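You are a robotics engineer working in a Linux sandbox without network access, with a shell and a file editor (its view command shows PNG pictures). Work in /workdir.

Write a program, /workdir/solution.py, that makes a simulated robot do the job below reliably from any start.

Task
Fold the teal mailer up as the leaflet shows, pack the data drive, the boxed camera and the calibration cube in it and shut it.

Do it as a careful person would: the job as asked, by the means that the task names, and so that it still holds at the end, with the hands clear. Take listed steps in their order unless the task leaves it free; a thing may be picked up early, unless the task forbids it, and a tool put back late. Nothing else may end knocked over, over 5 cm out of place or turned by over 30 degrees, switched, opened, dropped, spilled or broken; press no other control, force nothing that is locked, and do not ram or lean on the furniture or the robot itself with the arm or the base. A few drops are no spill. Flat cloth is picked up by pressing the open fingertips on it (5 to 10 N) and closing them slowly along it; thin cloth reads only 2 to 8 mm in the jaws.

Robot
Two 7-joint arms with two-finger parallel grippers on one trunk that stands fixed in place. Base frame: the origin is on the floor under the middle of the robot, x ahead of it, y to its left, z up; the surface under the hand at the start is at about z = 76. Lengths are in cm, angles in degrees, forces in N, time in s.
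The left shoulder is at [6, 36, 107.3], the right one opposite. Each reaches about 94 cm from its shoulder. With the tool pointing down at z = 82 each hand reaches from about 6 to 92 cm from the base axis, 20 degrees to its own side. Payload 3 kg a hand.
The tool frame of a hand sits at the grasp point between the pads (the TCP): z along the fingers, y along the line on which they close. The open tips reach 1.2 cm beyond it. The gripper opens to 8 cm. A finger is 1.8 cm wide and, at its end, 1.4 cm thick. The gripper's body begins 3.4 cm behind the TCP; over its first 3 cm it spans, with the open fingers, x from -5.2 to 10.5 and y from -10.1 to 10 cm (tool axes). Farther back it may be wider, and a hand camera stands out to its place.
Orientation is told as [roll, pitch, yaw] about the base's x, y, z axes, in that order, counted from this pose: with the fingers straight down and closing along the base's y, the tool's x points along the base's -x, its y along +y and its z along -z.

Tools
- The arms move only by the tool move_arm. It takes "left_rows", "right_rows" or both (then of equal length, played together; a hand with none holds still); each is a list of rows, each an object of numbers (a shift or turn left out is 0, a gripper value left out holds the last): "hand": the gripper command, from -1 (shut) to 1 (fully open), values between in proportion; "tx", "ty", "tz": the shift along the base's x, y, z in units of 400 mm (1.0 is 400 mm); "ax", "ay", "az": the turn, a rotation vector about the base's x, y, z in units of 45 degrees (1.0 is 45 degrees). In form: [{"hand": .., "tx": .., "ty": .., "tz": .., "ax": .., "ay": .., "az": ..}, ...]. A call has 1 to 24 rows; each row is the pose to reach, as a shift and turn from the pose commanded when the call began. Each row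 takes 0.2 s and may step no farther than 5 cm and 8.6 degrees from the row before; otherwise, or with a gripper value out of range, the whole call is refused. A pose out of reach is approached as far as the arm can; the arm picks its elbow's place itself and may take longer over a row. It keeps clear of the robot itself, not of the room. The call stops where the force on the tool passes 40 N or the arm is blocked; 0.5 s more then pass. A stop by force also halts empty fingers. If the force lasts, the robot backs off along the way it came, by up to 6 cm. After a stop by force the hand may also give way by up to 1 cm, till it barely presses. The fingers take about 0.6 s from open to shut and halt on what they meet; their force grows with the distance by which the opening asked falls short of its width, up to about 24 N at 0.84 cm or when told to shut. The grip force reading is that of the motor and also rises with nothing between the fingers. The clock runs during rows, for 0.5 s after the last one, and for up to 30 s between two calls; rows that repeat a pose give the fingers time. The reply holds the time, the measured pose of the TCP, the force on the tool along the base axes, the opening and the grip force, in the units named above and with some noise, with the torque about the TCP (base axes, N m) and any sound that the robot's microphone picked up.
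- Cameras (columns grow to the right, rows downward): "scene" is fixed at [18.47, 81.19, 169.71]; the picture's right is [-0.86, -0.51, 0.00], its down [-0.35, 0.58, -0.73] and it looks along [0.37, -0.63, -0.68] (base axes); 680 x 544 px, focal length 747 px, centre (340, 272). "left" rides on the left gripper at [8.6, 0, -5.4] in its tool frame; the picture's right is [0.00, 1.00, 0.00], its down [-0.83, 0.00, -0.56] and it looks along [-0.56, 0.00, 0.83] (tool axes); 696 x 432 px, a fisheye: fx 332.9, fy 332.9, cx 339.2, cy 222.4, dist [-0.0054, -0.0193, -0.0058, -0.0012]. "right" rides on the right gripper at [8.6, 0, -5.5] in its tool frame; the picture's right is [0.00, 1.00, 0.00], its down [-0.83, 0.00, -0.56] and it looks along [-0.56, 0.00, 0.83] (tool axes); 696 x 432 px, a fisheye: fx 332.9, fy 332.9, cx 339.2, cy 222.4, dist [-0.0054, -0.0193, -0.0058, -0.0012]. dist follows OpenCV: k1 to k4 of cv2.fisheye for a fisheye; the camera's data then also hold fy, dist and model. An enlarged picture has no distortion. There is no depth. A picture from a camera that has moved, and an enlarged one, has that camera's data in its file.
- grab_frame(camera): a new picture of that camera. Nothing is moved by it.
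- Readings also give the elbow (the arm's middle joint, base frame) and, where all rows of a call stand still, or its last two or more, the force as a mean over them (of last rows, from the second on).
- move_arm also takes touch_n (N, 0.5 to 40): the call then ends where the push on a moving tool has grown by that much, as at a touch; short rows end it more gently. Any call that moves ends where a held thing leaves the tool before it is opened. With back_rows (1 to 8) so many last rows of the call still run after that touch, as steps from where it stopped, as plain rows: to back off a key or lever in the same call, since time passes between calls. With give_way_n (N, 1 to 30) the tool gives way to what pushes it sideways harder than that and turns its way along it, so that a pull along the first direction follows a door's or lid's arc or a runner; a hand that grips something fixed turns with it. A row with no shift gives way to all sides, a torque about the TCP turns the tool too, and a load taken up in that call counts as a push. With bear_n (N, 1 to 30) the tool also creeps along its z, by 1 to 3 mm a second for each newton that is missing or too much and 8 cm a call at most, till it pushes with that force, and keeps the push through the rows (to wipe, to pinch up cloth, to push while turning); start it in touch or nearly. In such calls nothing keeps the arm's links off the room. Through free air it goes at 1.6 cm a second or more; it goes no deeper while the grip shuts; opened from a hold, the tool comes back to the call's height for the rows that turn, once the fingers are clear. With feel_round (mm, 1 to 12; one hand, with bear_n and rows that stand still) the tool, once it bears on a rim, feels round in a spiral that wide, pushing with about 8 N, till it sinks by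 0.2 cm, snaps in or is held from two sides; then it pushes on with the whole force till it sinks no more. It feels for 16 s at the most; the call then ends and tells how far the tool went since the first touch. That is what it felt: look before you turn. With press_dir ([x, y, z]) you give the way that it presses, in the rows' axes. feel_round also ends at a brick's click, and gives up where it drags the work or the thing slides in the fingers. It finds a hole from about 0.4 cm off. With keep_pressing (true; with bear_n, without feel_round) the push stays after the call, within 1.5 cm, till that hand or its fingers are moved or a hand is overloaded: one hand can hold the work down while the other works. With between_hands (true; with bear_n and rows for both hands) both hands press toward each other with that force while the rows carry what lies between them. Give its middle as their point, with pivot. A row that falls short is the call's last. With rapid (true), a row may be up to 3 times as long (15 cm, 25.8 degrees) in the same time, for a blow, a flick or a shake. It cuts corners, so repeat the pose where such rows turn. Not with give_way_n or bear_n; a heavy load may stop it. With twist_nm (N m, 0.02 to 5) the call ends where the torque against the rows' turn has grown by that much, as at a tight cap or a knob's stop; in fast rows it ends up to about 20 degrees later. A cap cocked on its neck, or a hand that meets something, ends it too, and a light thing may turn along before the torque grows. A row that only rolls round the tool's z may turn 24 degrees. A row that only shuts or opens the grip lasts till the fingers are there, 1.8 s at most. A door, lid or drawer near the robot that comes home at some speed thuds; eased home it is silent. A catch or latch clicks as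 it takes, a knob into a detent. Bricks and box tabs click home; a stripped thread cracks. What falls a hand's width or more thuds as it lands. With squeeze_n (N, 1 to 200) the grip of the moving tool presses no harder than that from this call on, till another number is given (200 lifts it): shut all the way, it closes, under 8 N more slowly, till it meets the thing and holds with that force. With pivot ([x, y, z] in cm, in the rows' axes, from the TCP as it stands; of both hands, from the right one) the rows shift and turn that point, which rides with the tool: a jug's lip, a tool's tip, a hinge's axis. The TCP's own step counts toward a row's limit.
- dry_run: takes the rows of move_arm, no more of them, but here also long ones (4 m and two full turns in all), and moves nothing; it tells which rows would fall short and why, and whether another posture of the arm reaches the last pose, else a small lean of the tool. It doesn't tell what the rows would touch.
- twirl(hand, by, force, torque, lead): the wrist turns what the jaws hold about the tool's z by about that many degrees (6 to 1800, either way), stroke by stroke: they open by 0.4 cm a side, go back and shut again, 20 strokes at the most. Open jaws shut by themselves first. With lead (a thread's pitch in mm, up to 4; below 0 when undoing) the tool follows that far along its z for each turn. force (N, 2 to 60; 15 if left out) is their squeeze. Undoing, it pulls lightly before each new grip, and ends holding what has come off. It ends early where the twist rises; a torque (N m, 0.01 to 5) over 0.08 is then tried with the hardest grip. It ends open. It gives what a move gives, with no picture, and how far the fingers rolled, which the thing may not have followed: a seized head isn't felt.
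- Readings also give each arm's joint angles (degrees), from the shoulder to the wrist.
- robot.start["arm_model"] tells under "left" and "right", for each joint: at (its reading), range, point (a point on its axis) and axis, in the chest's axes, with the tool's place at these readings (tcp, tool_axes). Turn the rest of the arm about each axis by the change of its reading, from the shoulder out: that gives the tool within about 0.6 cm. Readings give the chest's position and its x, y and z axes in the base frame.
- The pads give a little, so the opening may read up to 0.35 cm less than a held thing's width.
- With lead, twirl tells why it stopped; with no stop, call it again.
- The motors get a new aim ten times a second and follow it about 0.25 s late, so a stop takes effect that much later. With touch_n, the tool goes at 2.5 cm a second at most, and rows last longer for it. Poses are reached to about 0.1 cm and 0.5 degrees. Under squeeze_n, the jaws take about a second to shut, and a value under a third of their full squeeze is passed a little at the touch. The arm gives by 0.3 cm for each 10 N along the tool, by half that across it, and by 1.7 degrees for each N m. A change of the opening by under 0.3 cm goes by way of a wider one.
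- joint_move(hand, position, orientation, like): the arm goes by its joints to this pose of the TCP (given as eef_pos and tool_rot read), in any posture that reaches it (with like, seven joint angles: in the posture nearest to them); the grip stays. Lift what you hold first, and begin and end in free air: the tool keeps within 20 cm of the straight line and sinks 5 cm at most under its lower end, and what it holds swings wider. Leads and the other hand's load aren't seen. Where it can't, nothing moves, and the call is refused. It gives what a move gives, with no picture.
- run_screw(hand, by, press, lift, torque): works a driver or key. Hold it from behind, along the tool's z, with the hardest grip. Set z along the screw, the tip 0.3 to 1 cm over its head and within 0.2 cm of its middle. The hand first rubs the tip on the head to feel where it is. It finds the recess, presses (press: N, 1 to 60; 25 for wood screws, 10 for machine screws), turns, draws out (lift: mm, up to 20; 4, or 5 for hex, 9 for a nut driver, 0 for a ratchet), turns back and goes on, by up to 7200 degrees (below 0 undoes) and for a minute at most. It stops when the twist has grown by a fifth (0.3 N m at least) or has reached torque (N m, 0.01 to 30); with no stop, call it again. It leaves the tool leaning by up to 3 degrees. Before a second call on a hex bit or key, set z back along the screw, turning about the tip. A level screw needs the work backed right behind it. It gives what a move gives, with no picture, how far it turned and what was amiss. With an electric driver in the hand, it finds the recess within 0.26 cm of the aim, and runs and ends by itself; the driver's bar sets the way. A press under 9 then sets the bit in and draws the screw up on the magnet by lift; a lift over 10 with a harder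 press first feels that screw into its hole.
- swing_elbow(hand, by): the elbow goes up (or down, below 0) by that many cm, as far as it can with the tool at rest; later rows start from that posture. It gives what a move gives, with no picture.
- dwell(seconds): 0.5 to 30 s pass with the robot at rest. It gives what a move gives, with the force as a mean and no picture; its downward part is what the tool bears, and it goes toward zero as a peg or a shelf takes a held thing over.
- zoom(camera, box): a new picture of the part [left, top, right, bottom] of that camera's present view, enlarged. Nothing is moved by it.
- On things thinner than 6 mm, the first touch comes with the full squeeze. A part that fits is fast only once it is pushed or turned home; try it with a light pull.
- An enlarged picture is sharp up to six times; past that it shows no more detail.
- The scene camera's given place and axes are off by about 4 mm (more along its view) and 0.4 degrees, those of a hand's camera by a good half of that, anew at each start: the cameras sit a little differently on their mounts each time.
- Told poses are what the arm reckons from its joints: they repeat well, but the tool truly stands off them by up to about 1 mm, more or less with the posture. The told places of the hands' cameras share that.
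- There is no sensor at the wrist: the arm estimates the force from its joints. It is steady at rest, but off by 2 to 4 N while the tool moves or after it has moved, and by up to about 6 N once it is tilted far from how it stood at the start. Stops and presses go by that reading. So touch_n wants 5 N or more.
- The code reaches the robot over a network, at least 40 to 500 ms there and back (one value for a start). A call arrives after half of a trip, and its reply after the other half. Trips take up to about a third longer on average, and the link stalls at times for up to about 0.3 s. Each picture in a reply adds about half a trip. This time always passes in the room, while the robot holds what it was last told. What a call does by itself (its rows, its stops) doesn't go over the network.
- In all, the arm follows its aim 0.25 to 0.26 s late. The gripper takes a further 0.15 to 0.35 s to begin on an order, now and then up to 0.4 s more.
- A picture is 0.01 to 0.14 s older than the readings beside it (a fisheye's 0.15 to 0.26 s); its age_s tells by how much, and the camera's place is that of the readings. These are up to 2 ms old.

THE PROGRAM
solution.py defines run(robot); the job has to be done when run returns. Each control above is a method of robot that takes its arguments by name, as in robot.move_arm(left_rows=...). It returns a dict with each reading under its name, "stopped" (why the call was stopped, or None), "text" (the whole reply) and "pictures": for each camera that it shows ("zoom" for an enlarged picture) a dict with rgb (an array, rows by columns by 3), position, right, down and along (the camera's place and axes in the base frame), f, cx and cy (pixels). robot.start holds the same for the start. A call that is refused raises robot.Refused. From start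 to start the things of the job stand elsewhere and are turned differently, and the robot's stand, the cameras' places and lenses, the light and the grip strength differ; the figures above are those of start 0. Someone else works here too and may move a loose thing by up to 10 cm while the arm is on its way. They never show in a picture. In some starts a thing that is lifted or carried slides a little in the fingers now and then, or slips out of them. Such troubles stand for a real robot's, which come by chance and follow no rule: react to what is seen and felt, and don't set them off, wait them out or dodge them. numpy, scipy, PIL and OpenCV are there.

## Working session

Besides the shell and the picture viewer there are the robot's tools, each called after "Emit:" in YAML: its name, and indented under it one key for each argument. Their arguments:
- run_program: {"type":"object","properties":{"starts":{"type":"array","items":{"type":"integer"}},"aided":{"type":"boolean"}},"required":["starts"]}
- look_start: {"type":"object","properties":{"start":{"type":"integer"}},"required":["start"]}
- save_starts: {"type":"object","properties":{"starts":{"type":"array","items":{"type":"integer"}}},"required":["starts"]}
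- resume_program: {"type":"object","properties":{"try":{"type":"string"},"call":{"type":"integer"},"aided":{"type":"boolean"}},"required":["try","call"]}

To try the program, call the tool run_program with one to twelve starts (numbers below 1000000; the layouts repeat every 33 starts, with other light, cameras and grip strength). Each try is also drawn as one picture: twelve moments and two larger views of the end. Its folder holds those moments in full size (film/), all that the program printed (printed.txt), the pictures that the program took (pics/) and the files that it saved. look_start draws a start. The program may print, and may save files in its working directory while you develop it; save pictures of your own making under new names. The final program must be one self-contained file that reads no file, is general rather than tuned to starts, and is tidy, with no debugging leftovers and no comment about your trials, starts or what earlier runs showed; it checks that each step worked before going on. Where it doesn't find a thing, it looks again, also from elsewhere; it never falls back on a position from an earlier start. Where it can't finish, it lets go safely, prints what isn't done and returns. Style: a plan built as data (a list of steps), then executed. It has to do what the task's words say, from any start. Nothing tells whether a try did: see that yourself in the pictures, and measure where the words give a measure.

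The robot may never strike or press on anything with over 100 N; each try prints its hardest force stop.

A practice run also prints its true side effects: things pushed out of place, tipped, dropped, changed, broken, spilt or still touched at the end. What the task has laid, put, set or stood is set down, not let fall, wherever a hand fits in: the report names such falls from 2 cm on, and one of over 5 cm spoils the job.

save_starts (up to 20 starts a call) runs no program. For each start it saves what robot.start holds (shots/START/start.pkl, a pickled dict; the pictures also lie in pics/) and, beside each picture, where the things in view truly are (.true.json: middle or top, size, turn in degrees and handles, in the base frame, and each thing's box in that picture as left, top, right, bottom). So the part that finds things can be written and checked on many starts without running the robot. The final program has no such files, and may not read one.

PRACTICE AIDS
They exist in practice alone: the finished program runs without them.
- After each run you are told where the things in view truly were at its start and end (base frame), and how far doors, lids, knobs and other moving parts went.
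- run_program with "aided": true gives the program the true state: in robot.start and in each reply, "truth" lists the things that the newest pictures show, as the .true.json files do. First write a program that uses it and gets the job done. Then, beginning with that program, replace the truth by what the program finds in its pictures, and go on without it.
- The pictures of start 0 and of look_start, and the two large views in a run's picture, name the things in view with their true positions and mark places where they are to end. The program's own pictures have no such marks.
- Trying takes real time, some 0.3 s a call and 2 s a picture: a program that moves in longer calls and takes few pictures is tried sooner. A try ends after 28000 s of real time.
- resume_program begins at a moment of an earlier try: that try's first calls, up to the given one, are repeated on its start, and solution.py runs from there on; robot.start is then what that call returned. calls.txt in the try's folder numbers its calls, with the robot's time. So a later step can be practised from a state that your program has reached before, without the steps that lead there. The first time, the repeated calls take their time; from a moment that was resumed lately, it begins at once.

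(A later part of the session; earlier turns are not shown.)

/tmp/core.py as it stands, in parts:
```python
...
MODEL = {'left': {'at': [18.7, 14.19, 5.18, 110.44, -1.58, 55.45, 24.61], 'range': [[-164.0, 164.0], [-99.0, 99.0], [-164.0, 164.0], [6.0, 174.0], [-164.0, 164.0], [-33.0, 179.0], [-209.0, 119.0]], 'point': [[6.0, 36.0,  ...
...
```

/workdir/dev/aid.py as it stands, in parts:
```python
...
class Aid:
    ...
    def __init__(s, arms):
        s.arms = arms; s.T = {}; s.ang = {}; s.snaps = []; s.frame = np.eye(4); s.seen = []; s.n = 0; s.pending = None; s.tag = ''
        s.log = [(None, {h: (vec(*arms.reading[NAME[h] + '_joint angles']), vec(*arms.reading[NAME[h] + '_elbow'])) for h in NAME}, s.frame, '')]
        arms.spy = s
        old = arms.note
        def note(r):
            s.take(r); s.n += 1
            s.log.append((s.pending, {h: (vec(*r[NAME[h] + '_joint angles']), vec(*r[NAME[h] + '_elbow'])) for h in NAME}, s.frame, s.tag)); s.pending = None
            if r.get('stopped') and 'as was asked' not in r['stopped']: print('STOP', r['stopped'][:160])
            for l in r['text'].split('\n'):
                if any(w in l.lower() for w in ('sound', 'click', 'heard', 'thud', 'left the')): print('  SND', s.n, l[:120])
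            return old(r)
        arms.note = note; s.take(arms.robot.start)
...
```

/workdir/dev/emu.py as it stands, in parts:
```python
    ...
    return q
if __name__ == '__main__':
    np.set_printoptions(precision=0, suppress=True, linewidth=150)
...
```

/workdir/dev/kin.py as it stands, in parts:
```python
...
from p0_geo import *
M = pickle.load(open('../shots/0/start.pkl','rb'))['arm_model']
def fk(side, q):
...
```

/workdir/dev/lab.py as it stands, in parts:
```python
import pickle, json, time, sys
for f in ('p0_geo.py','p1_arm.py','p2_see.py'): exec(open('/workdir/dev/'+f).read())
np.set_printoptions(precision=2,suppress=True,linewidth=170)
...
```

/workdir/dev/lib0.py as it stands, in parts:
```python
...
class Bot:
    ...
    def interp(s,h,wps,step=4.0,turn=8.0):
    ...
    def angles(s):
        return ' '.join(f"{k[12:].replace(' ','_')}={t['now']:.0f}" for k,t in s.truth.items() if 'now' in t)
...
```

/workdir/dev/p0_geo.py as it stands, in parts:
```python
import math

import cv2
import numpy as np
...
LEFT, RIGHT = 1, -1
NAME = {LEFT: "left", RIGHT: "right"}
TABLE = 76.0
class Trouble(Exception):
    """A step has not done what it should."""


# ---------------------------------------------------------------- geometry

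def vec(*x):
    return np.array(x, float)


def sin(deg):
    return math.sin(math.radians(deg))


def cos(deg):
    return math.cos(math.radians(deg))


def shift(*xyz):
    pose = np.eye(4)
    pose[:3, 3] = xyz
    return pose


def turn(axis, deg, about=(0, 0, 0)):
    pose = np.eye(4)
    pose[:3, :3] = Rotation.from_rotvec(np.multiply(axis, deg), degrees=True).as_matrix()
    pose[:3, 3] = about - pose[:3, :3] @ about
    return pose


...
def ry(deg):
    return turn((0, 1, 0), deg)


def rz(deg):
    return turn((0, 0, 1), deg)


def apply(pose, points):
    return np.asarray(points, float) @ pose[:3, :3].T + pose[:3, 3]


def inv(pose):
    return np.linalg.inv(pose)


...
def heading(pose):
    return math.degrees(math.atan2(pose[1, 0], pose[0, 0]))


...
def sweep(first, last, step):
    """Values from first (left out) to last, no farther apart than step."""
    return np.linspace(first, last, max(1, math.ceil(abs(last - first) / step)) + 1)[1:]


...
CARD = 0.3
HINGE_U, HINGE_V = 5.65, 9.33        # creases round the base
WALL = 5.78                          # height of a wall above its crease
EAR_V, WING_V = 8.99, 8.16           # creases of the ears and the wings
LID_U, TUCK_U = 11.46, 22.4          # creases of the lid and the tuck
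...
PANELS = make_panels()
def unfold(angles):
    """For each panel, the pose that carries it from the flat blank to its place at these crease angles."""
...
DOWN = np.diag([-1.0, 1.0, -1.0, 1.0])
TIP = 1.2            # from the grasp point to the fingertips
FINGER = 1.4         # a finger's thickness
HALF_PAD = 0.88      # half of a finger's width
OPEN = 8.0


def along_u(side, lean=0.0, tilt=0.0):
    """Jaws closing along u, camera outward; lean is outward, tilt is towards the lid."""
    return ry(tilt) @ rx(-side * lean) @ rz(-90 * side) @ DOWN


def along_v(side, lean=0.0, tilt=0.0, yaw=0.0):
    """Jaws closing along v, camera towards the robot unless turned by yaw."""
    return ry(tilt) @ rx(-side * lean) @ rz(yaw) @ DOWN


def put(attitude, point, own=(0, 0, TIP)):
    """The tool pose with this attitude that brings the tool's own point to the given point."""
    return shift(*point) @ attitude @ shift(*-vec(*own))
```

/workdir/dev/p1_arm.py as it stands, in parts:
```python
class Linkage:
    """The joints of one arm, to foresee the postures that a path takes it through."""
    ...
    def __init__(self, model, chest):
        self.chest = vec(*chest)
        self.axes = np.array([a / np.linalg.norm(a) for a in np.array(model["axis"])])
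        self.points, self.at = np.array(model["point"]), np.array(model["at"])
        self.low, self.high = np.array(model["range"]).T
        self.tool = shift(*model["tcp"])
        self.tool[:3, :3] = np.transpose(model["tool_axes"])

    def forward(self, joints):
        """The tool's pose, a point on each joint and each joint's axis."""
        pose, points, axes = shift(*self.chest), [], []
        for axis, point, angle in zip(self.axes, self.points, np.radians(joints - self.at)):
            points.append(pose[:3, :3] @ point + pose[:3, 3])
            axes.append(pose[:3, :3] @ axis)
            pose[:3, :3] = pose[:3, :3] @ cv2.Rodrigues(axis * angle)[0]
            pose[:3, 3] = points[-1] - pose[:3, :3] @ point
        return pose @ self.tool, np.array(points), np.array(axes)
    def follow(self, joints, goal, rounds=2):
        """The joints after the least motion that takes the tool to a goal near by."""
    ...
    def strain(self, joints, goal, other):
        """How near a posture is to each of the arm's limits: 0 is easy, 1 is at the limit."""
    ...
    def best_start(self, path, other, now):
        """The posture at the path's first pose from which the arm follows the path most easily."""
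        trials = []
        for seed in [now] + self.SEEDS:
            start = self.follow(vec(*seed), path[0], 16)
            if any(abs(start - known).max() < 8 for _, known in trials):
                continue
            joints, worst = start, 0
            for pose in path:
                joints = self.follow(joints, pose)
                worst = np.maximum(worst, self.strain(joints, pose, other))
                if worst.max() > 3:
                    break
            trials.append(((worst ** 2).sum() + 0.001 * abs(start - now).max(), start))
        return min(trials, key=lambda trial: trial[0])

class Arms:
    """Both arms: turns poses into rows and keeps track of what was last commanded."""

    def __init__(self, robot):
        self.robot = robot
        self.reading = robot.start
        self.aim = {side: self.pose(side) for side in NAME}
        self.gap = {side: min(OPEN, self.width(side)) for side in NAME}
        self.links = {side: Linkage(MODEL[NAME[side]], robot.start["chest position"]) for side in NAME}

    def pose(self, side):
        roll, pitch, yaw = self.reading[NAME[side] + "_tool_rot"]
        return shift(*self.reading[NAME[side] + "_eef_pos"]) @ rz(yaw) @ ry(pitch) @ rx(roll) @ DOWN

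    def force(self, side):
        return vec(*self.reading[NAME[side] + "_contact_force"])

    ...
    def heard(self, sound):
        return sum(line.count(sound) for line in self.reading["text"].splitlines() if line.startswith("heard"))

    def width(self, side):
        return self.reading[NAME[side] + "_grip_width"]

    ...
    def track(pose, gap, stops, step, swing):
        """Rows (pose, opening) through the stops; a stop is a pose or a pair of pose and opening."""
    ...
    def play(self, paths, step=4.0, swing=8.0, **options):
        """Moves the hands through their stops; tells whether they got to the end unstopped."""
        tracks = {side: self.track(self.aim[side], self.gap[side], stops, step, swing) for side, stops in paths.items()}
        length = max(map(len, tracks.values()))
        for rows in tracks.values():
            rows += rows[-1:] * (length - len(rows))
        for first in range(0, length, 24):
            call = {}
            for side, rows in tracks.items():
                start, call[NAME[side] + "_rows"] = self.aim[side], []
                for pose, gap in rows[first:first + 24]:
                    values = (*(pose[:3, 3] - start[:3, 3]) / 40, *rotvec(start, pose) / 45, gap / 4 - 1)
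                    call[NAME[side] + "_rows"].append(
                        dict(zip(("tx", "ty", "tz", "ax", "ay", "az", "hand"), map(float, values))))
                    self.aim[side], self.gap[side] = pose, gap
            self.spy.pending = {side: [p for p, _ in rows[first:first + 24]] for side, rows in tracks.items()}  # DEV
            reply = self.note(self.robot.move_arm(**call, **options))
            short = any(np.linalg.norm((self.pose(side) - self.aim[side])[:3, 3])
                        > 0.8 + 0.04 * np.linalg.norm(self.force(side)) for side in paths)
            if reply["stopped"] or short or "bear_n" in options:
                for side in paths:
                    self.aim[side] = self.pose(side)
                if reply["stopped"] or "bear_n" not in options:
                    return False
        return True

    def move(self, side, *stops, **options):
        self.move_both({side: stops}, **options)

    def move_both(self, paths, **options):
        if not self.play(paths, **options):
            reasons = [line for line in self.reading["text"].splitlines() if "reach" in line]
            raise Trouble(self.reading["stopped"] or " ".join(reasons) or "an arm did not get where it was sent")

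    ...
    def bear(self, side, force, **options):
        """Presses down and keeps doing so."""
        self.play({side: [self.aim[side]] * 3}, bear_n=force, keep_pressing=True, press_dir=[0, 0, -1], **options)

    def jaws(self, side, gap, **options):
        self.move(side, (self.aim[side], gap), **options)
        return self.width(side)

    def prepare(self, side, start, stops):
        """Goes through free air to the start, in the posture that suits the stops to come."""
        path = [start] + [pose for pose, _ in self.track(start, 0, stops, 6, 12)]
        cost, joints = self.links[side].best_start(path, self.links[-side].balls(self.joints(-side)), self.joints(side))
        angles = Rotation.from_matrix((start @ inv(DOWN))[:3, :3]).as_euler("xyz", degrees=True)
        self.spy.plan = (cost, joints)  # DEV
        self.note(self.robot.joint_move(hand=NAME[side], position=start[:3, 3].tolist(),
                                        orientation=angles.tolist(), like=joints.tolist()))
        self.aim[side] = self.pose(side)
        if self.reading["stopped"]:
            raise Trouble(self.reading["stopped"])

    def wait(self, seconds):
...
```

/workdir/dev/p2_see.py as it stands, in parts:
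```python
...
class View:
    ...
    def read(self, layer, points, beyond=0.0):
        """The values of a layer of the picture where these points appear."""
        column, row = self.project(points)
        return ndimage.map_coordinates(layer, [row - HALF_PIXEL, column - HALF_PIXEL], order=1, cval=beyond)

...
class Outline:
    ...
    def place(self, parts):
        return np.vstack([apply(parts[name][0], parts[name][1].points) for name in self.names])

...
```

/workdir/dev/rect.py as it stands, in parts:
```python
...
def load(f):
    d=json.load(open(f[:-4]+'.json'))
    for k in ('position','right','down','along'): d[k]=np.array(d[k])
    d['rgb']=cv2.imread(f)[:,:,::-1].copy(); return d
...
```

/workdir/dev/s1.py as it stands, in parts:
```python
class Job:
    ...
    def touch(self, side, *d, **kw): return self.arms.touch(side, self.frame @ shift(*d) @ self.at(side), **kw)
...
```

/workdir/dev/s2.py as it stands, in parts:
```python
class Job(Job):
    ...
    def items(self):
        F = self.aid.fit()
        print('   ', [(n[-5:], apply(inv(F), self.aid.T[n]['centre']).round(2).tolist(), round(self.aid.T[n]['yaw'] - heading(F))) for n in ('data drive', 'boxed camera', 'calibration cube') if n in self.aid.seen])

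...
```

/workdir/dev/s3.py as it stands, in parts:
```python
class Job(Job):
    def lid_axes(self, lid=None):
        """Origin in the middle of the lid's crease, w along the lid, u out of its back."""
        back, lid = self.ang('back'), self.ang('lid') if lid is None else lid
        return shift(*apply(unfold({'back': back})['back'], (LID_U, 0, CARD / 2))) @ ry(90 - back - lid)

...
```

View /tmp/m.png

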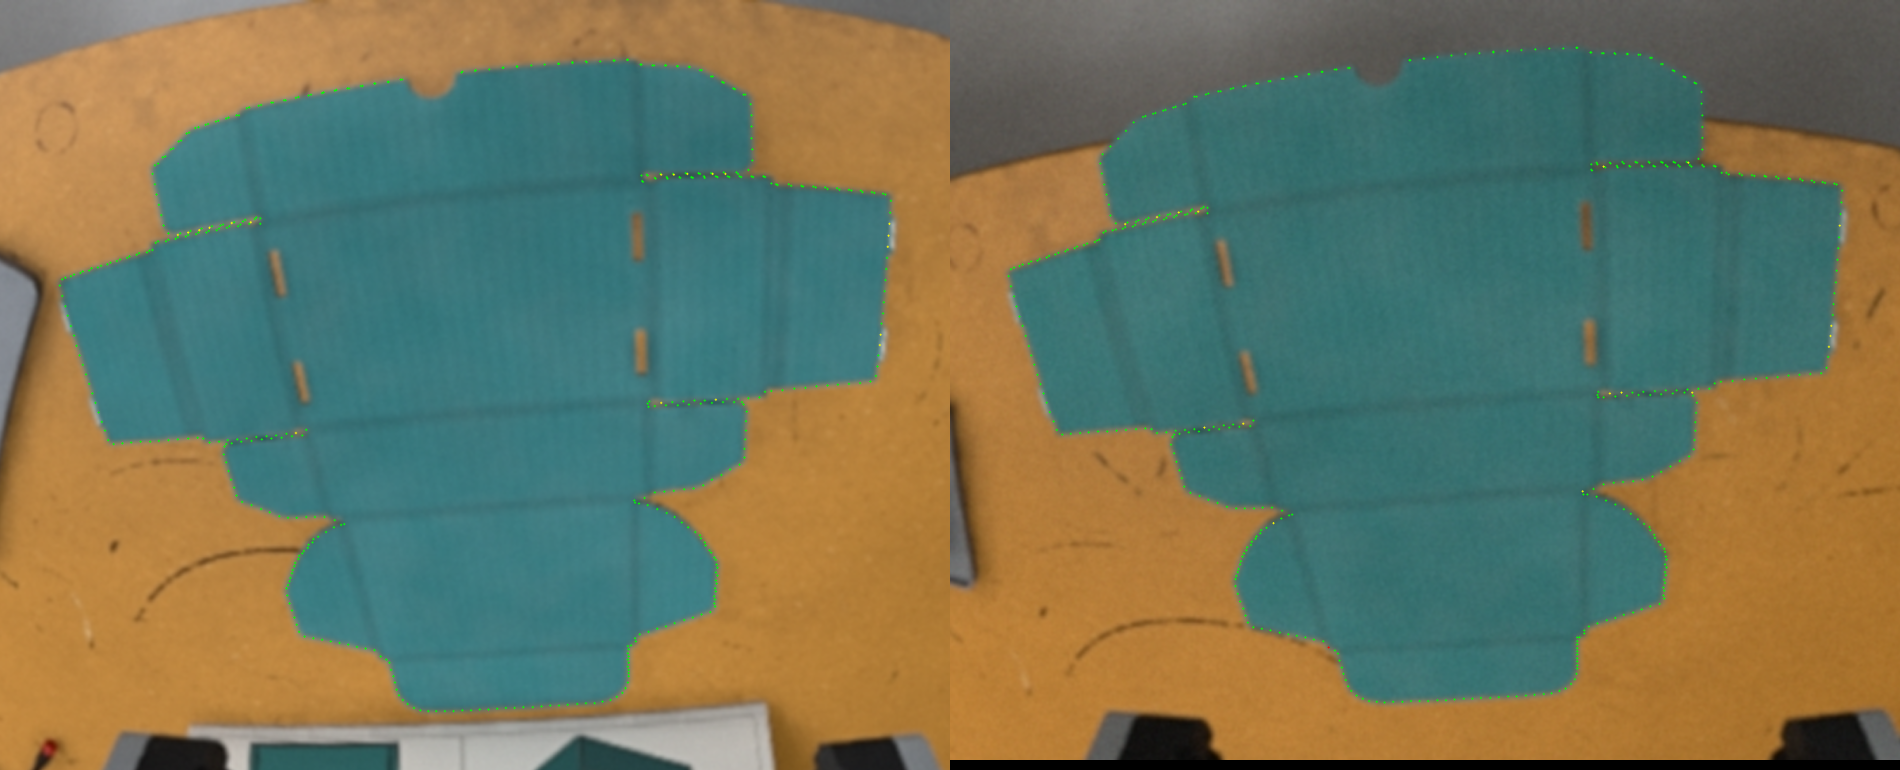

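```bash
cd /workdir/dev; mkdir -p old; cp p0_geo.py p1_arm.py aid.py s1.py s2.py s3.py old/; python - <<'E'
s=open('p1_arm.py').read()
s=s.replace('''        self.tool[:3, :3] = np.transpose(model["tool_axes"])
''','''        self.tool[:3, :3] = np.transpose(model["tool_axes"])
        self.shoulder = self.chest + self.points[0]
        self.span = sum(np.linalg.norm(self.points[b] - self.points[a]) for a, b in ((0, 3), (3, 4)))
        self.wrist = apply(inv(self.tool), self.points[4])

    def spare(self, pose):
        """How much farther the arm could stretch with the tool in this pose."""
        x, y, z = (self.shoulder - pose[:3, 3]) @ pose[:3, :3]
        return self.span - math.hypot(math.hypot(x, y) - math.hypot(*self.wrist[:2]), z - self.wrist[2])
''')
s=s.replace('''        return min(trials, key=lambda trial: trial[0])

class''','''        return min(trials, key=lambda trial: trial[0])


class''')
s=s.replace('Linkage(MODEL[NAME[side]], robot.start["chest position"]) for side in NAME}','Linkage(robot.start["arm_model"][name], robot.start["chest position"])\n                      for side, name in NAME.items()}')
s=s.replace('''            self.spy.pending = {side: [p for p, _ in rows[first:first + 24]] for side, rows in tracks.items()}  # DEV
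''','')
s=s.replace('''        self.spy.plan = (cost, joints)  # DEV
        self.note(self.robot.joint_move(hand=NAME[side], position=start[:3, 3].tolist(),
                                        orientation=angles.tolist(), like=joints.tolist()))
        self.aim[side] = self.pose(side)
        if self.reading["stopped"]:
            raise Trouble(self.reading["stopped"])
''','''        if abs(joints - self.joints(side)).max() > 10:
            self.note(self.robot.joint_move(hand=NAME[side], position=start[:3, 3].tolist(),
                                            orientation=angles.tolist(), like=joints.tolist()))
            self.aim[side] = self.pose(side)
            require(not self.reading["stopped"], self.reading["stopped"])
''')
s=s.replace('''    def prepare(self, side, start, stops):
        """Goes through free air to the start, in the posture that suits the stops to come."""
        path = [start] + [pose for pose, _ in self.track(start, 0, stops, 6, 12)]
        cost, joints =''','''    def prepare(self, side, stops):
        """Takes, in free air, the posture that suits the stops to come."""
        start = self.aim[side]
        path = [start] + [pose for pose, _ in self.track(start, 0, stops, 6, 12)]
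        cost, joints =''')
s+='''
    def rise(self, side, height):
        """Takes the hand straight up from wherever it has come to rest."""
        self.aim[side] = self.pose(side)
        self.play({side: [shift(0, 0, 2) @ self.aim[side]]}, step=1)
        self.aim[side] = self.pose(side)
        self.move(side, shift(0, 0, height - 2) @ self.aim[side])

    def balls(self):
        """Centres and radii of balls that cover both arms with their fingers."""
        centres, radii = [], []
        for side, link in self.links.items():
            half = self.width(side) / 2
            fingers = [(0, way * (half + y), z) for way in (-1, 1) for y, z in ((0.7, 0.4), (1.1, -1.2), (2, -2.8))]
            arm = link.balls(self.joints(side))
            centres += [arm[0], apply(self.pose(side), fingers + [(0, y, -6) for y in (-4, 4)])]
            radii += [arm[1], [1.4] * 6 + [2.6] * 2]
        return np.vstack(centres), np.concatenate(radii)
'''
open('p1_arm.py','w').write(s)
s=open('p0_geo.py').read()
s=s.replace('''    """A step has not done what it should."""
''','''    """A step has not done what it should."""


def require(condition, complaint):
    if not condition:
        raise Trouble(complaint)
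''')
s=s.replace("OPEN = 8.0\n","OPEN = 8.0\nLENS = (8.6, 0, -5.4)\n")
s=s.replace("import math\n","import math\nfrom collections import namedtuple\n")
open('p0_geo.py','w').write(s)
E
cat > p4_job.py <<'E'


# ---------------------------------------------------------------- the work

class Bench:
    """What is known of the mailer, and moves given in its axes."""

    def __init__(self, robot):
        self.arms = Arms(robot)
        self.eyes = Eyes(robot, self.arms)
        self.frame, self.bend = None, dict.fromkeys(CREASES, 0.0)
        self.holder = None
        self.resting = set()

    def world(self, stops):
        return [(self.frame @ stop[0], stop[1]) if isinstance(stop, tuple) else self.frame @ stop for stop in stops]

    def go(self, side, *stops, **options):
        self.go_both({side: stops}, **options)

    def go_both(self, paths, **options):
        self.resting -= set(paths)
        self.arms.move_both({side: self.world(stops) for side, stops in paths.items()}, **options)

    def at(self, side):
        return inv(self.frame) @ self.arms.aim[side]

    def prepare(self, side, *stops):
        self.arms.prepare(side, self.world(stops))

    def touch_down(self, side, depth, force=8.0, step=0.3):
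        require(self.arms.touch(side, shift(0, 0, -depth) @ self.arms.aim[side], force, step),
                "the hand did not meet the card")

    def pinch(self, side):
        require(0.1 < self.arms.jaws(side, 0) < 0.6, "the jaws did not close on the card")

    def vantage(self, side, target, attitude, height):
        """A pose within reach, in the base frame, from which the hand's camera sees the target."""
        sight = attitude[:3, :3] @ (-sin(22), 0, cos(22))
        pose, link = put(attitude, target + sight * height / sight[2], LENS), self.arms.links[side]
        while link.spare(pose) < 3:
            pose = shift(*unit(link.shoulder - pose[:3, 3])[:2], 0) @ pose
        return pose

    def lookout(self, side):
        """The pose, high beside the mailer, from which a hand looks at it and sets out."""
        attitude = rz(heading(self.frame)) @ along_u(side, 8)
        return inv(self.frame) @ self.vantage(side, apply(self.frame, (3, 0, 6)), attitude, 36)

    @staticmethod
    def aside(side):
        return put(along_u(side, 10), (-2, side * 27, 22))

    def rest(self, *sides):
        paths = {side: [(self.lookout(side), OPEN)] * 3 for side in sides if side not in self.resting}
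        if paths:
            self.go_both(paths)
        self.resting |= set(sides)

    def look(self, *creases):
        """Measures the mailer's place and these creases with the free hands' cameras."""
        sides = [side for side in NAME if side != self.holder]
        self.rest(*sides)
        self.frame, self.bend = self.eyes.measure([self.eyes.grab(side) for side in sides],
                                                  self.frame, self.bend, creases)

    def glance(self, side):
        """Just before a touch: makes sure that the mailer is still where it was seen."""
        self.go(side, *[self.at(side)] * 2)
        require(self.eyes.confirms(self.eyes.grab(side), self.frame, self.bend), "the mailer has been moved")

    def press(self, side, attitude, u, v, force):
        """Holds the flat card down on the table."""
        spot = put(attitude, (u, v, CARD + HALF_PAD * abs(attitude[2, 0]) + 0.8))
        over = shift(0, side * 2, 12) @ spot
        self.prepare(side, over, spot)
        self.go(side, (over, OPEN))
        self.glance(side)
        self.go(side, spot)
        self.touch_down(side, 1.4)
        self.holder = side
        self.arms.bear(side, force)

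    def hold(self, side):
        """Has this hand hold the blank down by the flat side wall on its side."""
        if self.holder != side:
            if self.holder:
                self.unhold()
                self.look()
            self.press(side, along_u(side, 8), 0, side * 18.2, 20)

    def unhold(self):
        if self.holder:
            side, self.holder = self.holder, None
            self.arms.rise(side, 8)
            self.go(side, self.aside(side))
            self.rest(side)

    def let_go(self):
        """Opens both hands and takes them back and up, from wherever they are."""
        self.holder = None
        for side in set(NAME) - self.resting:
            arms = self.arms
            arms.aim[side] = arms.pose(side)
            if arms.aim[side][2, 3] < TABLE + 28:
                arms.play({side: [(arms.aim[side], min(OPEN, max(arms.gap[side], arms.width(side) + 1.5)))]})
                arms.play({side: [arms.aim[side] @ shift(0, 0, -7)]}, step=2)
                arms.play({side: [shift(0, 0, max(0, TABLE + 30 - arms.aim[side][2, 3])) @ arms.aim[side]]})


class Folding(Bench):
    """From the flat blank to the open box."""

    def find_edge(self, side, spot):
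        """Creeps along the table up to the front wall's cut edge; tells how far and how high the finger then is."""
        def lowest():
            corners = [(x, y, TIP) for x in (-HALF_PAD, HALF_PAD) for y in (-FINGER, FINGER)]
            return apply(inv(self.frame) @ self.arms.pose(side), corners)[:, 2].min()

        self.go(side, spot(3, 0.8))
        self.touch_down(side, 1.0, 6, 0.15)
        floor = lowest() - CARD
        height, pushes = floor + 0.09, []
        self.go(side, spot(3, 1.2), spot(-0.7, 1.2), spot(-0.7, height + 0.3), step=2)
        for depth in np.arange(-0.5, 1.5, 0.2):
            self.go(side, *[spot(depth, height)] * 3)
            pushes.append(-self.arms.force(side) @ self.frame[:3, 0])
            if pushes[-1] - pushes[0] > 4:
                return depth + (7 - pushes[-1] + pushes[0]) / 14, height
            height += 0.4 * (0.08 - lowest() + floor)
        require(False, "the finger did not meet the blank's edge")
        return 0, 0

    def tip_base(self):
        """With the lid held down, tips the base up by the front wall, which breaks both their creases."""
        far = self.frame @ put(along_u(RIGHT, 20), (14.2, -4.5, 0.6))
        s = LEFT if self.arms.links[RIGHT].spare(far) > 2 else RIGHT
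        lean, v, radius, top = 15 if s == LEFT else 22, s * 2.8, 11.43 + HINGE_U, 66
        hinge, attitude = vec(HINGE_U, 0, CARD / 2), along_u(s, lean)

        def spot(depth, height):
            return put(attitude, (-11.43 + depth - FINGER, v, height + HALF_PAD * sin(lean)))

        def hook(angle, gap=OPEN):
            edge = apply(turn((0, 1, 0), angle, hinge), (-11.43, v, 0))
            return put(along_u(s, lean, -24), edge, (0, -s * gap / 2, TIP - 2.2))

        def carry(base, front):
            return (turn((0, 1, 0), base, hinge) @ turn((0, 1, 0), front, vec(-HINGE_U, 0, CARD / 2))
                    @ turn((0, 1, 0), -top, hinge) @ hook(top, CARD))

        self.go(s, shift(-10, 0, 0) @ self.aside(s))
        self.press(-s, along_u(-s, 20), 14.2, -s * 4.5, 24)
        self.prepare(s, spot(3, 6), spot(0, 0), spot(8, 15), hook(12), hook(40), hook(top),
                     carry(top - 20, 28), carry(20, 63), carry(0, 90))
        first = 12
        if self.bend["back"] < 8:
            self.go(s, (spot(3, 6), 0.0))
            depth, height = self.find_edge(s, spot)

            def arc(angle, reach=radius):
                reach -= CARD * sin(angle)
                return spot(depth + radius - reach * cos(angle), height + reach * sin(angle))

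            self.go(s, arc(0), arc(0), *[arc(angle) for angle in sweep(0, 60, 3.5)])
            self.go(s, arc(59, radius + 1.5), step=1)
        else:
            first = min(12, self.bend["back"] - 2)
        self.go(s, (shift(-3, 0, 4) @ hook(45), OPEN), shift(-2.5, 0, 4) @ hook(first),
                shift(-2, 0, 0) @ hook(first), hook(first), step=2)
        self.go(s, *[hook(angle) for angle in sweep(first, top, 4)])
        self.go(s, *[(hook(top, gap), gap) for gap in sweep(OPEN, 1.0, 0.5)], (hook(top, CARD), 0.0))
        self.pinch(s)
        self.arms.wait(8)
        self.go(s, *[carry(base, (top - base) * 1.4) for base in sweep(top, top - 20, 3)])
        self.holder = None
        self.arms.rise(-s, 3)
        self.go(-s, put(along_u(-s, 20), (14, -s * 18, 12)), self.aside(-s))
        self.go(s, *[carry(base, 90 - base * 62 / (top - 20)) for base in sweep(top - 20, 0, 3)])
        self.bend.update(front=45, back=28)
        self.drag(s)

    def drag(self, side):
        """Slides the mailer to the work place by its pinched front wall, and lets go."""
        grip = self.at(side)
        self.go(side, shift(0, 0, 0.3) @ grip)
        self.frame = self.place
        self.go_both({side: [shift(0, 0, 0.3) @ grip], -side: [self.aside(-side)]}, step=1.0, swing=2.5)
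        self.go(side, grip)
        self.arms.jaws(side, OPEN if self.bend["front"] < 70 else 4)
        self.arms.rise(side, 8)
        self.go(side, shift(-4, 0, 0) @ self.aside(side))

    def fetch(self):
        """Takes the mailer by its front wall and brings it to the work place."""
        self.unhold()
        s = max(NAME, key=lambda side: min(self.arms.links[side].spare(frame @ put(along_u(side), (-5.7, 0, 3)))
                                           for frame in (self.frame, self.place)))
        upright = put(along_u(s, 10), (-HINGE_U - 0.1, s * 2.8, 3.3))

        def grip(angle):
            return turn((0, 1, 0), angle - 90, vec(-HINGE_U, 0, CARD / 2)) @ upright

        first = max(60, self.bend["front"])
        over = grip(first) @ shift(0, 0, -9)
        way = [shift(-4, 0, 0) @ self.aside(s), (over, 4.0 if first > 60 else 6.0)]
        self.go(-s, self.aside(-s))
        self.prepare(s, *way, upright, inv(self.frame) @ self.place @ upright)
        self.go(s, *way)
        self.glance(s)
        self.go(s, grip(first))
        self.pinch(s)
        self.go(s, *[grip(angle) for angle in sweep(first, 90, 5)])
        self.drag(s)

    @staticmethod
    def behind(side, end, reach, v, angle, tilt=0.0, inset=1.9):
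        """Open jaws along u whose trailing finger bears from outside on the front (end -1) or back (end 1) wall."""
        r, drop = (reach, 1.9) if angle < 90 else (reach - inset, 0.0)
        point = (end * (HINGE_U + r * cos(angle) + 0.15 * sin(angle)), v,
                 0.15 + r * sin(angle) - 0.15 * cos(angle) - drop)
        return put(along_u(side, 8, tilt), point, (0, end * side * OPEN / 2, TIP))

    def front_wall(self):
        """Folds the front wall far over, so that it springs back to upright."""
        def at(angle):
            return self.behind(LEFT, -1, WALL, -3.5, angle,
                               inset=WALL - np.interp(angle, (90, 120, 160), (4.3, 5.2, 3.2)))

        self.hold(RIGHT)
        first = max(28, self.bend["front"] - 15)
        way = [put(along_u(LEFT, 8), (-8, 8, 18)), shift(0, 0, 7) @ at(first)]
        stroke = [at(first)] + [at(angle) for angle in (*sweep(first, 126, 6), *sweep(126, 159, 4))]
        self.prepare(LEFT, *way, *stroke[::4])
        self.go(LEFT, *way)
        self.go(LEFT, *stroke, step=3)
        self.arms.wait(8)
        self.go(LEFT, *[at(angle) for angle in sweep(159, 70, 8)], shift(0, 0, 6) @ at(70), way[0])
        self.bend["front"] = 89

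    def back_wall(self):
        """Swings the lid over the base and presses the back wall down, so that it springs back to upright."""
        reach = 21.85

        def at(angle, inset=1.9):
            return self.behind(LEFT, 1, reach, -1, angle, np.interp(angle, (112, 142, 160), (0, 38, 20)), inset)

        self.hold(RIGHT)
        first = max(12, self.bend["back"] + 0.74 * self.bend["lid"] - 8)
        over = shift(0, 0, 7) @ at(first)
        way = [shift(0, 0, max(0, 22 - over[2, 3])) @ over, over]
        stroke = [at(angle) for angle in (first, *sweep(first, 142, 4))]
        stroke += [at(142, inset) for inset in sweep(1.9, reach - 4.4, 1.2)]
        stroke += [at(angle, reach - 4.4) for angle in sweep(142, 156, 2)]
        back = stroke[-21:][::-1] + [at(angle) for angle in sweep(142, 72, 4)]
        self.prepare(LEFT, *way, *stroke[::3])
        self.go(LEFT, *way)
        self.go(LEFT, *stroke, step=3)
        self.arms.wait(8)
        self.go(LEFT, *back, shift(0, 0, 7) @ at(72))
        self.bend["back"] = 86

    def ear(self, s, wall):
        """Swings a wall's ear far inward, so that it springs back to square."""
        end, name = 1 if wall == "back" else -1, (wall + " ear", s)
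        self.hold(-s)
        hinge = apply(unfold({wall: min(90, self.bend[wall] + 3)})[wall],
                      (end * (HINGE_U + (3.3 if end > 0 else 1)), s * EAR_V, CARD / 2)) * (1, 1, 0)

        def at(angle):
            out, normal = vec(-end * sin(angle), s * cos(angle), 0), vec(end * cos(angle), s * sin(angle), 0)
            if end > 0:
                attitude = rz(s * min(angle, 90)) @ along_u(s, np.interp(angle, (0, 90, 150), (18, 20, 22)))
                point = hinge + np.interp(angle, (90, 125), (3.0, 4.3)) * out + 0.15 * normal + (0, 0, 3.0)
                return put(attitude, point, (-HALF_PAD, s * OPEN / 2, TIP))
            point = hinge + np.interp(angle, (0, 80, 100, 130), (3.6, 4.6, 3.4, 4.3)) * out + 0.15 * normal
            corner = np.interp(angle, (80, 100), (-HALF_PAD, HALF_PAD))
            return put(along_v(s, 18), point + (0, 0, 1.6), (corner, -s * FINGER, TIP))

        first = min(self.bend[name], 50) - 16
        way = [self.aside(s), (shift(0, s * 3, 7) @ at(first), OPEN if end > 0 else 0.0)]
        stroke = [shift(0, s * 3, 0) @ at(first)] + [at(angle) for angle in (first, *sweep(first, 160, 6))]
        self.prepare(s, *way, *stroke[::3])
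        self.go(s, *way)
        self.go(s, *stroke, step=3)
        self.arms.wait(5)
        self.go(s, *[at(angle) for angle in sweep(160, 110, 10)], shift(-max(end, 0), 0, 7) @ at(110),
                put(along_v(s), (-4, s * 16, 14)), shift(-4, 0, 4) @ self.aside(s))
        self.bend[name] = 90

    def right_back_wall(self):
        """Brings the back wall upright again; folding its ears has leant it outward."""
        def at(angle):
            return self.behind(LEFT, 1, 21.85, 1.0, angle)

        self.hold(RIGHT)
        first = self.bend["back"] + 0.74 * self.bend["lid"] - 9
        stops = [shift(0, 0, 8) @ at(first), at(first)]
        stops += [at(angle) for angle in (*sweep(first, 98, 4), *sweep(98, 80, 4))] + [shift(0, 0, 7) @ at(80)]
        self.prepare(LEFT, *stops)
        self.go(LEFT, *stops)
        self.bend["back"] = 86

    def side_wall(self, s):
        """Rolls the box to get under a side wall, folds that up and over the ears, and pushes its tabs home."""
        if self.holder:
            self.unhold()
            self.look()
        grip = put(along_u(-s, 10, -1.5), (-HINGE_U - 0.1, -s * 6.4, 3.3))
        gap, roll, attitude = 5.2, 20, along_v(s, 0, -5)

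        def rolled(angle):
            return turn((s, 0, 0), angle, vec(0, -s * (HINGE_V + 0.15), 0))

        def up(angle, tip=0.0):
            lean = np.interp(angle + tip, (20, 50, 80), (25, 20, 0))
            lag = np.interp(angle + tip, (20, 60, 76), (1.0, 1.1, 1.9))
            edge = (0, s * (HINGE_V + 12 * cos(angle) + 0.15 * sin(angle)), 0.15 + 12 * sin(angle))
            return put(along_v(s, lean, -5), apply(rolled(tip), edge), (0, -s * (gap / 2 + FINGER), TIP - lag))

        def over(angle):
            r = np.interp(angle, (0, 70, 90), (4.3, 5.2, 6.0))
            point = (0, s * (HINGE_V - r * sin(angle) + 0.15 * cos(angle)), 5.95 + r * cos(angle) + 0.15 * sin(angle))
            return put(attitude, point, (0, -s * (gap / 2 + FINGER), TIP))

        def down(angle):
            r = np.interp(angle, (0, 45, 65, 90), (3.95, 4.3, 4.6, 3.2))
            v = 8.66 - r * cos(angle) - 0.15 * sin(angle)
            opening = 9.48 + 0.3 * cos(angle) - v
            point = (0, s * v, 5.95 - r * sin(angle) + 0.15 * cos(angle))
            return put(attitude, point, (0, -s * opening / 2, TIP)), opening

        wait = put(along_v(s, 20), (0, s * 28, 14))
        self.prepare(-s, self.aside(-s), shift(0, 0, 9) @ grip, grip, rolled(roll) @ grip)
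        self.go_both({-s: [self.aside(-s), (shift(0, 0, 9) @ grip, 4.0)], s: [self.aside(s)]})
        self.glance(-s)
        self.go(-s, grip)
        self.pinch(-s)
        self.prepare(s, wait, up(0, roll), up(55), up(90), over(45), over(90), down(90))
        self.go(s, (wait, gap))
        self.go(-s, *[rolled(angle) @ grip for angle in sweep(0, roll, 4)])
        self.go(s, shift(0, s * 2, -0.5) @ up(0, roll), shift(0, s * 0.5, 0) @ up(0, roll), step=2)
        parts = sweep(0, 1, 0.06)
        self.go_both({s: [up(55 * k, roll * (1 - k)) for k in parts],
                      -s: [rolled(roll * (1 - k)) @ grip for k in parts]})
        self.go(s, *[up(angle) for angle in sweep(55, 90, 5)])
        self.go(s, *[over(angle) for angle in sweep(0, 90, 6)])
        self.go(s, *[down(angle) for angle in sweep(0, 90, 4)])
        self.latch(s)
        self.arms.jaws(s, 3)
        self.arms.rise(s, 6)
        self.arms.jaws(-s, 4)
        self.arms.rise(-s, 8)
        self.go_both({side: [shift(-4, 0, 0) @ self.aside(side)] for side in NAME})
        self.bend.update({"front": 89, ("outer", s): 90, ("top", s): 84, ("inner", s): 95})

    def latch(self, side):
        """Squeezes the double wall and strokes it downward till its tabs click into the base."""
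        pinched, clicks = self.at(side), 0
        for _ in range(3):
            self.arms.jaws(side, 0)
            clicks += self.arms.heard("click")
            self.arms.jaws(side, 0.85)
            self.go(side, shift(0, 0, 2.9 - pinched[2, 3]) @ pinched, step=0.2)
            clicks += self.arms.heard("click")
            self.arms.play({side: [self.arms.aim[side]] * 8}, bear_n=20)
            clicks += self.arms.heard("click")
            if clicks >= 2:
                break
            self.arms.jaws(side, 2)
            self.go(side, pinched)
        self.clicks[side] = clicks


class Shutting(Folding):
    """From the packed box to the shut one."""

    def lid_axes(self, lid):
        """Origin in the middle of the lid's crease, w along the lid, u out of its back."""
        back = self.bend["back"]
        return shift(*apply(unfold({"back": back})["back"], (LID_U, 0, CARD / 2))) @ ry(90 - back - lid)

    def tuck_axes(self, lid, tuck):
        return self.lid_axes(lid) @ shift(0, 0, TUCK_U - LID_U) @ ry(-tuck)

    def wing(self, s):
        """With the other hand holding the lid by its tuck, folds a wing far inward."""
        self.unhold()
        lid = self.lid_axes(self.bend["lid"])
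        grip = self.tuck_axes(self.bend["lid"], self.bend["tuck"]) @ put(along_u(-s, 15), (0, s * 1.5, 2.4))

        def at(angle):
            r = np.interp(angle, (0, 80, 100, 125), (3.4, 3.8, 3.2, 3.7))
            ahead = r * sin(angle) - 0.15 * cos(angle)
            gap = min(4.5, ahead + 0.15 + np.interp(angle, (110, 140), (2.0, 0.0))) if angle > 100 else 4.5
            y = np.interp(angle, (82, 98), (gap / 2 + FINGER, gap / 2))
            point = (-ahead, s * (WING_V + r * cos(angle) + 0.15 * sin(angle)), 6.3)
            return lid @ put(along_u(s, 70), point, (-HALF_PAD, -s * y, TIP)), gap

        first = min(self.bend["wing", s], 60) - 20
        start, stroke = at(first)[0], [at(angle) for angle in sweep(first, 158, 6)]
        way = [self.aside(s), (put(along_u(s, 40), (6, s * 22, 17)), 4.5), shift(0, s * 6, 0) @ start]
        self.go(s, self.aside(s))
        self.prepare(-s, grip @ shift(0, 0, -7), grip)
        self.go(-s, (grip @ shift(0, 0, -7), 4.0))
        self.glance(-s)
        self.go(-s, grip)
        self.pinch(-s)
        self.prepare(s, *way, *stroke[::4])
        self.go(s, *way)
        self.go(s, start, step=2)
        self.go(s, *stroke)
        self.arms.wait(3)
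        self.go(s, *[at(angle) for angle in sweep(158, 100, 7)], shift(0, s * 7, 1) @ at(100)[0],
                put(along_u(s, 40), (4, s * 23, 18)), self.aside(s))
        self.arms.jaws(-s, 4)
        self.go(-s, grip @ shift(0, 0, -7))
        self.bend["wing", s] = 91

    def hold_box(self, s):
        """Has this hand bear down on the side wall on its side."""
        if self.holder != s:
            spot = put(along_u(s, 40), (0, s * 9.5, 6.15))
            way = [self.aside(s), (shift(0, s * 6, 6) @ spot, 7.0)]
            self.prepare(s, *way, spot)
            self.go(s, *way)
            self.glance(s)
            self.go(s, shift(0, 0, 0.9) @ spot)
            self.touch_down(s, 1.6)
            self.holder = s
            self.arms.bear(s, 22)

    def tuck(self, s):
        """Bends the tuck, so that a finger can later turn it under the lid."""
        self.hold_box(-s)
        lid, tuck = self.bend["lid"], self.bend["tuck"]

        def at(k):
            return self.tuck_axes(lid - k * lid, tuck + k * (78 - tuck)) @ put(along_u(s, 15), (0, s * 1.0, 2.4))

        away, stroke = shift(0, 0, -5), [at(k) for k in sweep(0, 1, 0.05)]
        self.prepare(s, at(0) @ away, at(0), *stroke[3::4])
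        self.go(s, (at(0) @ away, 4.0))
        self.go(s, at(0), step=2)
        self.pinch(s)
        self.go(s, *stroke)
        self.arms.wait(4)
        self.go(s, *[at(k) for k in sweep(1, 0.5, 0.05)])
        self.arms.jaws(s, 4)
        self.go(s, at(0.5) @ away, step=2)
        self.bend["tuck"] = 39

    def shut(self, s):
        """One finger lowers the lid while the other turns the tuck in behind the front wall."""
        self.hold_box(-s)
        gap, attitude = 5.15, along_u(s, 0, -9)

        def lid(angle):
            return shift(5.55, 0, 5.96) @ ry(-angle)

        def on_tuck(angle, bent, r=3.5):
            outer = FINGER * np.interp(angle + bent, (90, 108), (1, 0))
            point = apply(lid(angle) @ shift(0, 0, TUCK_U - LID_U) @ ry(-bent), (0.15, 0, r + outer * 0.6))
            return put(attitude, point, (0, -s * (gap / 2 + outer), TIP))

        def on_both(angle, bent):
            return min((on_tuck(angle, bent, r) for r in np.arange(1, 4.6, 0.02)),
                       key=lambda pose: abs(apply(inv(lid(angle)) @ pose, (0, s * gap / 2, TIP))[0] - 0.15))

        def on_lid(angle):
            return put(attitude, apply(lid(angle), (0.15, 0, 6.0)), (0, s * 3.5, TIP)), 7.0

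        def through(pose, *states):
            return [pose(*(a + k * (b - a))) for a, b in zip(np.array(states), np.array(states[1:]))
                    for k in sweep(0, 1, 4 / max(4, abs(b - a).max()))]

        angle, bent = self.bend["back"] + self.bend["lid"] - 90, self.bend["tuck"]
        first = on_tuck(angle - 8, bent)
        strokes = [through(on_tuck, (angle - 8, bent), (angle + 2, bent), (30, bent + 16), (50, bent + 20), (55, 80)),
                   through(on_both, (55, 85), (55, 112), (62, 112), (72, 104)),
                   [on_lid(72)] * 3 + [on_lid(angle) for angle in sweep(72, 93, 2)]]
        self.prepare(s, shift(0, 0, 5) @ first, first, *sum(strokes, [])[::4])
        self.go(s, (shift(0, 0, 5) @ first, gap), first)
        for stroke in strokes:
            self.go(s, *stroke)
        self.arms.wait(3)
        self.arms.rise(s, 8)
        self.go(s, self.aside(s))
        self.unhold()
        self.bend.update(back=91, lid=90, tuck=88)
E
cat > dry.py <<'E'
import pickle, json, time, sys
for f in ('p0_geo.py','p1_arm.py'): exec(open('/workdir/dev/'+f).read())
def unit(v): return v/(np.linalg.norm(v,axis=-1,keepdims=True)+1e-12)
np.set_printoptions(precision=1,suppress=True,linewidth=190)
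CREASES=[k for k in PANELS if k!='base']
def require(c,m): pass
class Eyes:
    def __init__(s,*a): pass
    def grab(s,*a): pass
    def measure(s,v,f,b,c): return f,b
    def confirms(s,*a): return True
class Fake:
    class Refused(Exception): pass
    def __init__(s,n=0):
        s.start=dict(pickle.load(open(f'/workdir/shots/{n}/start.pkl','rb')))
        s.K={h:Linkage(s.start['arm_model'][NAME[h]],s.start['chest position']) for h in NAME}
        s.q={h:vec(*s.start[NAME[h]+'_joint angles']) for h in NAME}; s.T={h:s.K[h].forward(s.q[h])[0] for h in NAME}; s.g={h:8. for h in NAME}; s.reset()
    def reset(s): s.w={h:np.zeros(6) for h in NAME}; s.sp={h:99 for h in NAME}; s.jm=0
    def reply(s,stopped=None):
        r={'stopped':stopped,'text':'heard: click, click'}
        for h,n in NAME.items():
            r[n+'_eef_pos']=s.T[h][:3,3]; r[n+'_tool_rot']=Rotation.from_matrix((s.T[h]@inv(DOWN))[:3,:3]).as_euler('xyz',degrees=True)
            r[n+'_contact_force']=(0,0,0); r[n+'_grip_width']=s.g[h]; r[n+'_joint angles']=s.q[h]
        return r
    def move_arm(s,left_rows=(),right_rows=(),touch_n=None,**kw):
        R={1:left_rows,-1:right_rows}; T0=dict(s.T); n=max(map(len,R.values()))
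        for i in range(n if not touch_n else max(1,round(n*.55))):
            for h,rows in R.items():
                if not rows: continue
                r=rows[i]; s.T[h]=shift(r['tx']*40,r['ty']*40,r['tz']*40)@turn((r['ax'],r['ay'],r['az']),45,T0[h][:3,3])@T0[h]; s.g[h]=r['hand']*4+4
                s.q[h]=s.K[h].follow(s.q[h],s.T[h]); s.w[h]=np.maximum(s.w[h],s.K[h].strain(s.q[h],s.T[h],s.K[-h].balls(s.q[-h]))); s.sp[h]=min(s.sp[h],s.K[h].spare(s.T[h]))
        return s.reply('touch' if touch_n else None)
    def joint_move(s,hand,like,**kw):
        h=1 if hand=='left' else -1; s.jm=max(s.jm,abs(vec(*like)-s.q[h]).max()); s.q[h]=vec(*like); return s.reply()
    def dwell(s,seconds): return s.reply()
exec(open('/workdir/dev/p4_job.py').read())
Folding.find_edge=lambda s,side,spot:(s.go(side,spot(3,.3),spot(0,.1)),(0.3,0.1))[1]
def trial(F,P,only=None,n=0,thr=0.7):
    R=Fake(n); j=Shutting(R); j.frame=F; j.place=P; j.clicks={}; j.look(); out=''
    steps=[('tip',j.tip_base),('fw',j.front_wall),('bw',j.back_wall)]+[(f'e{w[0]}{"LR"[s<0]}',lambda s=s,w=w:j.ear(s,w)) for s in (-1,1) for w in ('back','front')]+[('rb',j.right_back_wall),('sL',lambda:j.side_wall(1)),('sR',lambda:j.side_wall(-1)),('wL',lambda:j.wing(1)),('wR',lambda:j.wing(-1)),('tu',lambda:j.tuck(-1)),('sh',lambda:j.shut(-1))]
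    for k,f in steps:
        if only and k not in only: continue
        if k=='rb': j.bend['back']=76
        if k=='fw' and j.bend['back']==0: j.bend.update(front=45,back=28)
        if k[0]=='w': j.bend['back']=86
        R.reset(); f(); j.look()
        for h in NAME:
            bad=[f'{n}{x:.1f}' for n,x in zip(('miss','lim','q6','arm','trunk','table'),R.w[h]) if x>thr]
            if bad or R.sp[h]<1: out+=f' {k}{"LR"[h<0].lower()}:'+','.join(bad)+(f',sp{R.sp[h]:.1f}' if R.sp[h]<1 else '')
    return out
if __name__=='__main__':
    t=time.time(); print(trial(shift(54.8,1.2,76)@rz(-15),shift(55,7,76))); print(time.time()-t)
E
python dry.py
```

```text
5.145326614379883
```

```bash
cd /workdir/dev; cat > /tmp/g.py <<'E'
exec(open('/workdir/dev/dry.py').read().split("if __name__")[0])
only='fw bw ebR efR ebL efL rb sL sR wL wR tu sh'.split()
for a in sys.argv[1:]:
    x,y,yaw=map(float,a.split(',')); F=shift(x,y,76)@rz(yaw); print(a,trial(F,F,only),flush=True)
E
export OMP_NUM_THREADS=1 OPENBLAS_NUM_THREADS=1
python /tmp/g.py 41,10,0 45,10,0 50,10,0 55,0,0 55,15,0 55,22,0 55,28,0 45,25,0 50,25,0 48,3,0 55,10,-15 > /tmp/a.txt & python /tmp/g.py 60,5,0 60,12,0 60,18,0 60,25,0 60,25,15 60,25,-15 64,10,0 64,18,0 55,10,15 55,-5,0 45,25,15 > /tmp/b.txt; wait; cat /tmp/a.txt /tmp/b.txt
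cat > /tmp/g2.py <<'E'
exec(open('/workdir/dev/dry.py').read().split("if __name__")[0])
sys.path.insert(0,'/workdir/dev')
from kin import frame
for n in range(20):
    F=frame(n); P=shift(min(F[0,3],60),F[1,3]*.8,76); print(n,trial(F,P,['tip'],n),flush=True)
E
python /tmp/g2.py
```

```text
41,10,0  ebLl:miss1.4,lim1.0 efLl:lim0.9
45,10,0  ebLl:lim0.8
50,10,0 
55,0,0  tur:miss1.1
55,15,0 
55,22,0  shr:miss8.0,sp-1.3
55,28,0  wLr:miss13.3,sp-2.8 tur:miss5.3,sp-1.0 shr:miss136.7,lim1.0,sp-5.6
45,25,0  ebRr:miss4.5 efLl:lim0.8
50,25,0  shr:miss1.0,sp-0.2
48,3,0  ebLl:lim0.8
55,10,-15  ebRr:lim1.0
60,5,0  bwl:miss9.0,lim0.8,sp-1.6
60,12,0  bwl:,sp0.6
60,18,0  wLr:,sp-0.0 shr:miss8.6,sp-2.0
60,25,0  wLr:miss169.8,lim1.0,sp-4.3 wRr:miss154.6,lim1.0 tur:miss166.8,lim1.0,sp-2.6 shr:miss30.1,sp-6.8
60,25,15  wLr:miss122.8,lim1.0,sp-7.0 wRr:miss148.7,lim1.0,trunk1.2,sp-1.3 tur:miss25.6,q62.0,trunk1.3,sp-5.6 shr:miss145.5,lim1.0,sp-7.8
60,25,-15  wLl:miss0.8,lim0.7,sp-0.1 wLr:miss9.1,sp-1.8 tur:,sp0.2 shr:miss136.7,lim1.0,sp-5.5
64,10,0  bwl:miss18.4,lim0.7,sp-3.8 shr:miss0.9,sp-0.2
64,18,0  bwl:miss10.7,sp-1.9 wLr:miss177.1,lim1.0,sp-3.2 wRr:miss163.2,lim1.0 tur:miss163.3,lim1.0,sp-1.6 shr:miss307.7,lim1.0,arm0.9,trunk1.9,sp-5.0
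55,10,15  ebLl:lim0.8 tur:lim0.9
55,-5,0  bwl:miss7.6,lim0.7,sp-1.2 tur:miss1.7,lim0.7,q60.7
45,25,15  ebLl:miss0.8,lim1.0 efLl:miss1.2,lim1.0 sLl:lim0.8 sRl:lim0.7
0 
1 
2 
3  tipl:arm1.1 tipr:arm1.3
4 
5 
6  tipl:miss11.4,lim1.0
7 
8 
9 
10 
11 
12  tipr:,sp0.4
13 
14 
15 
16 
17 
18 
19 
```

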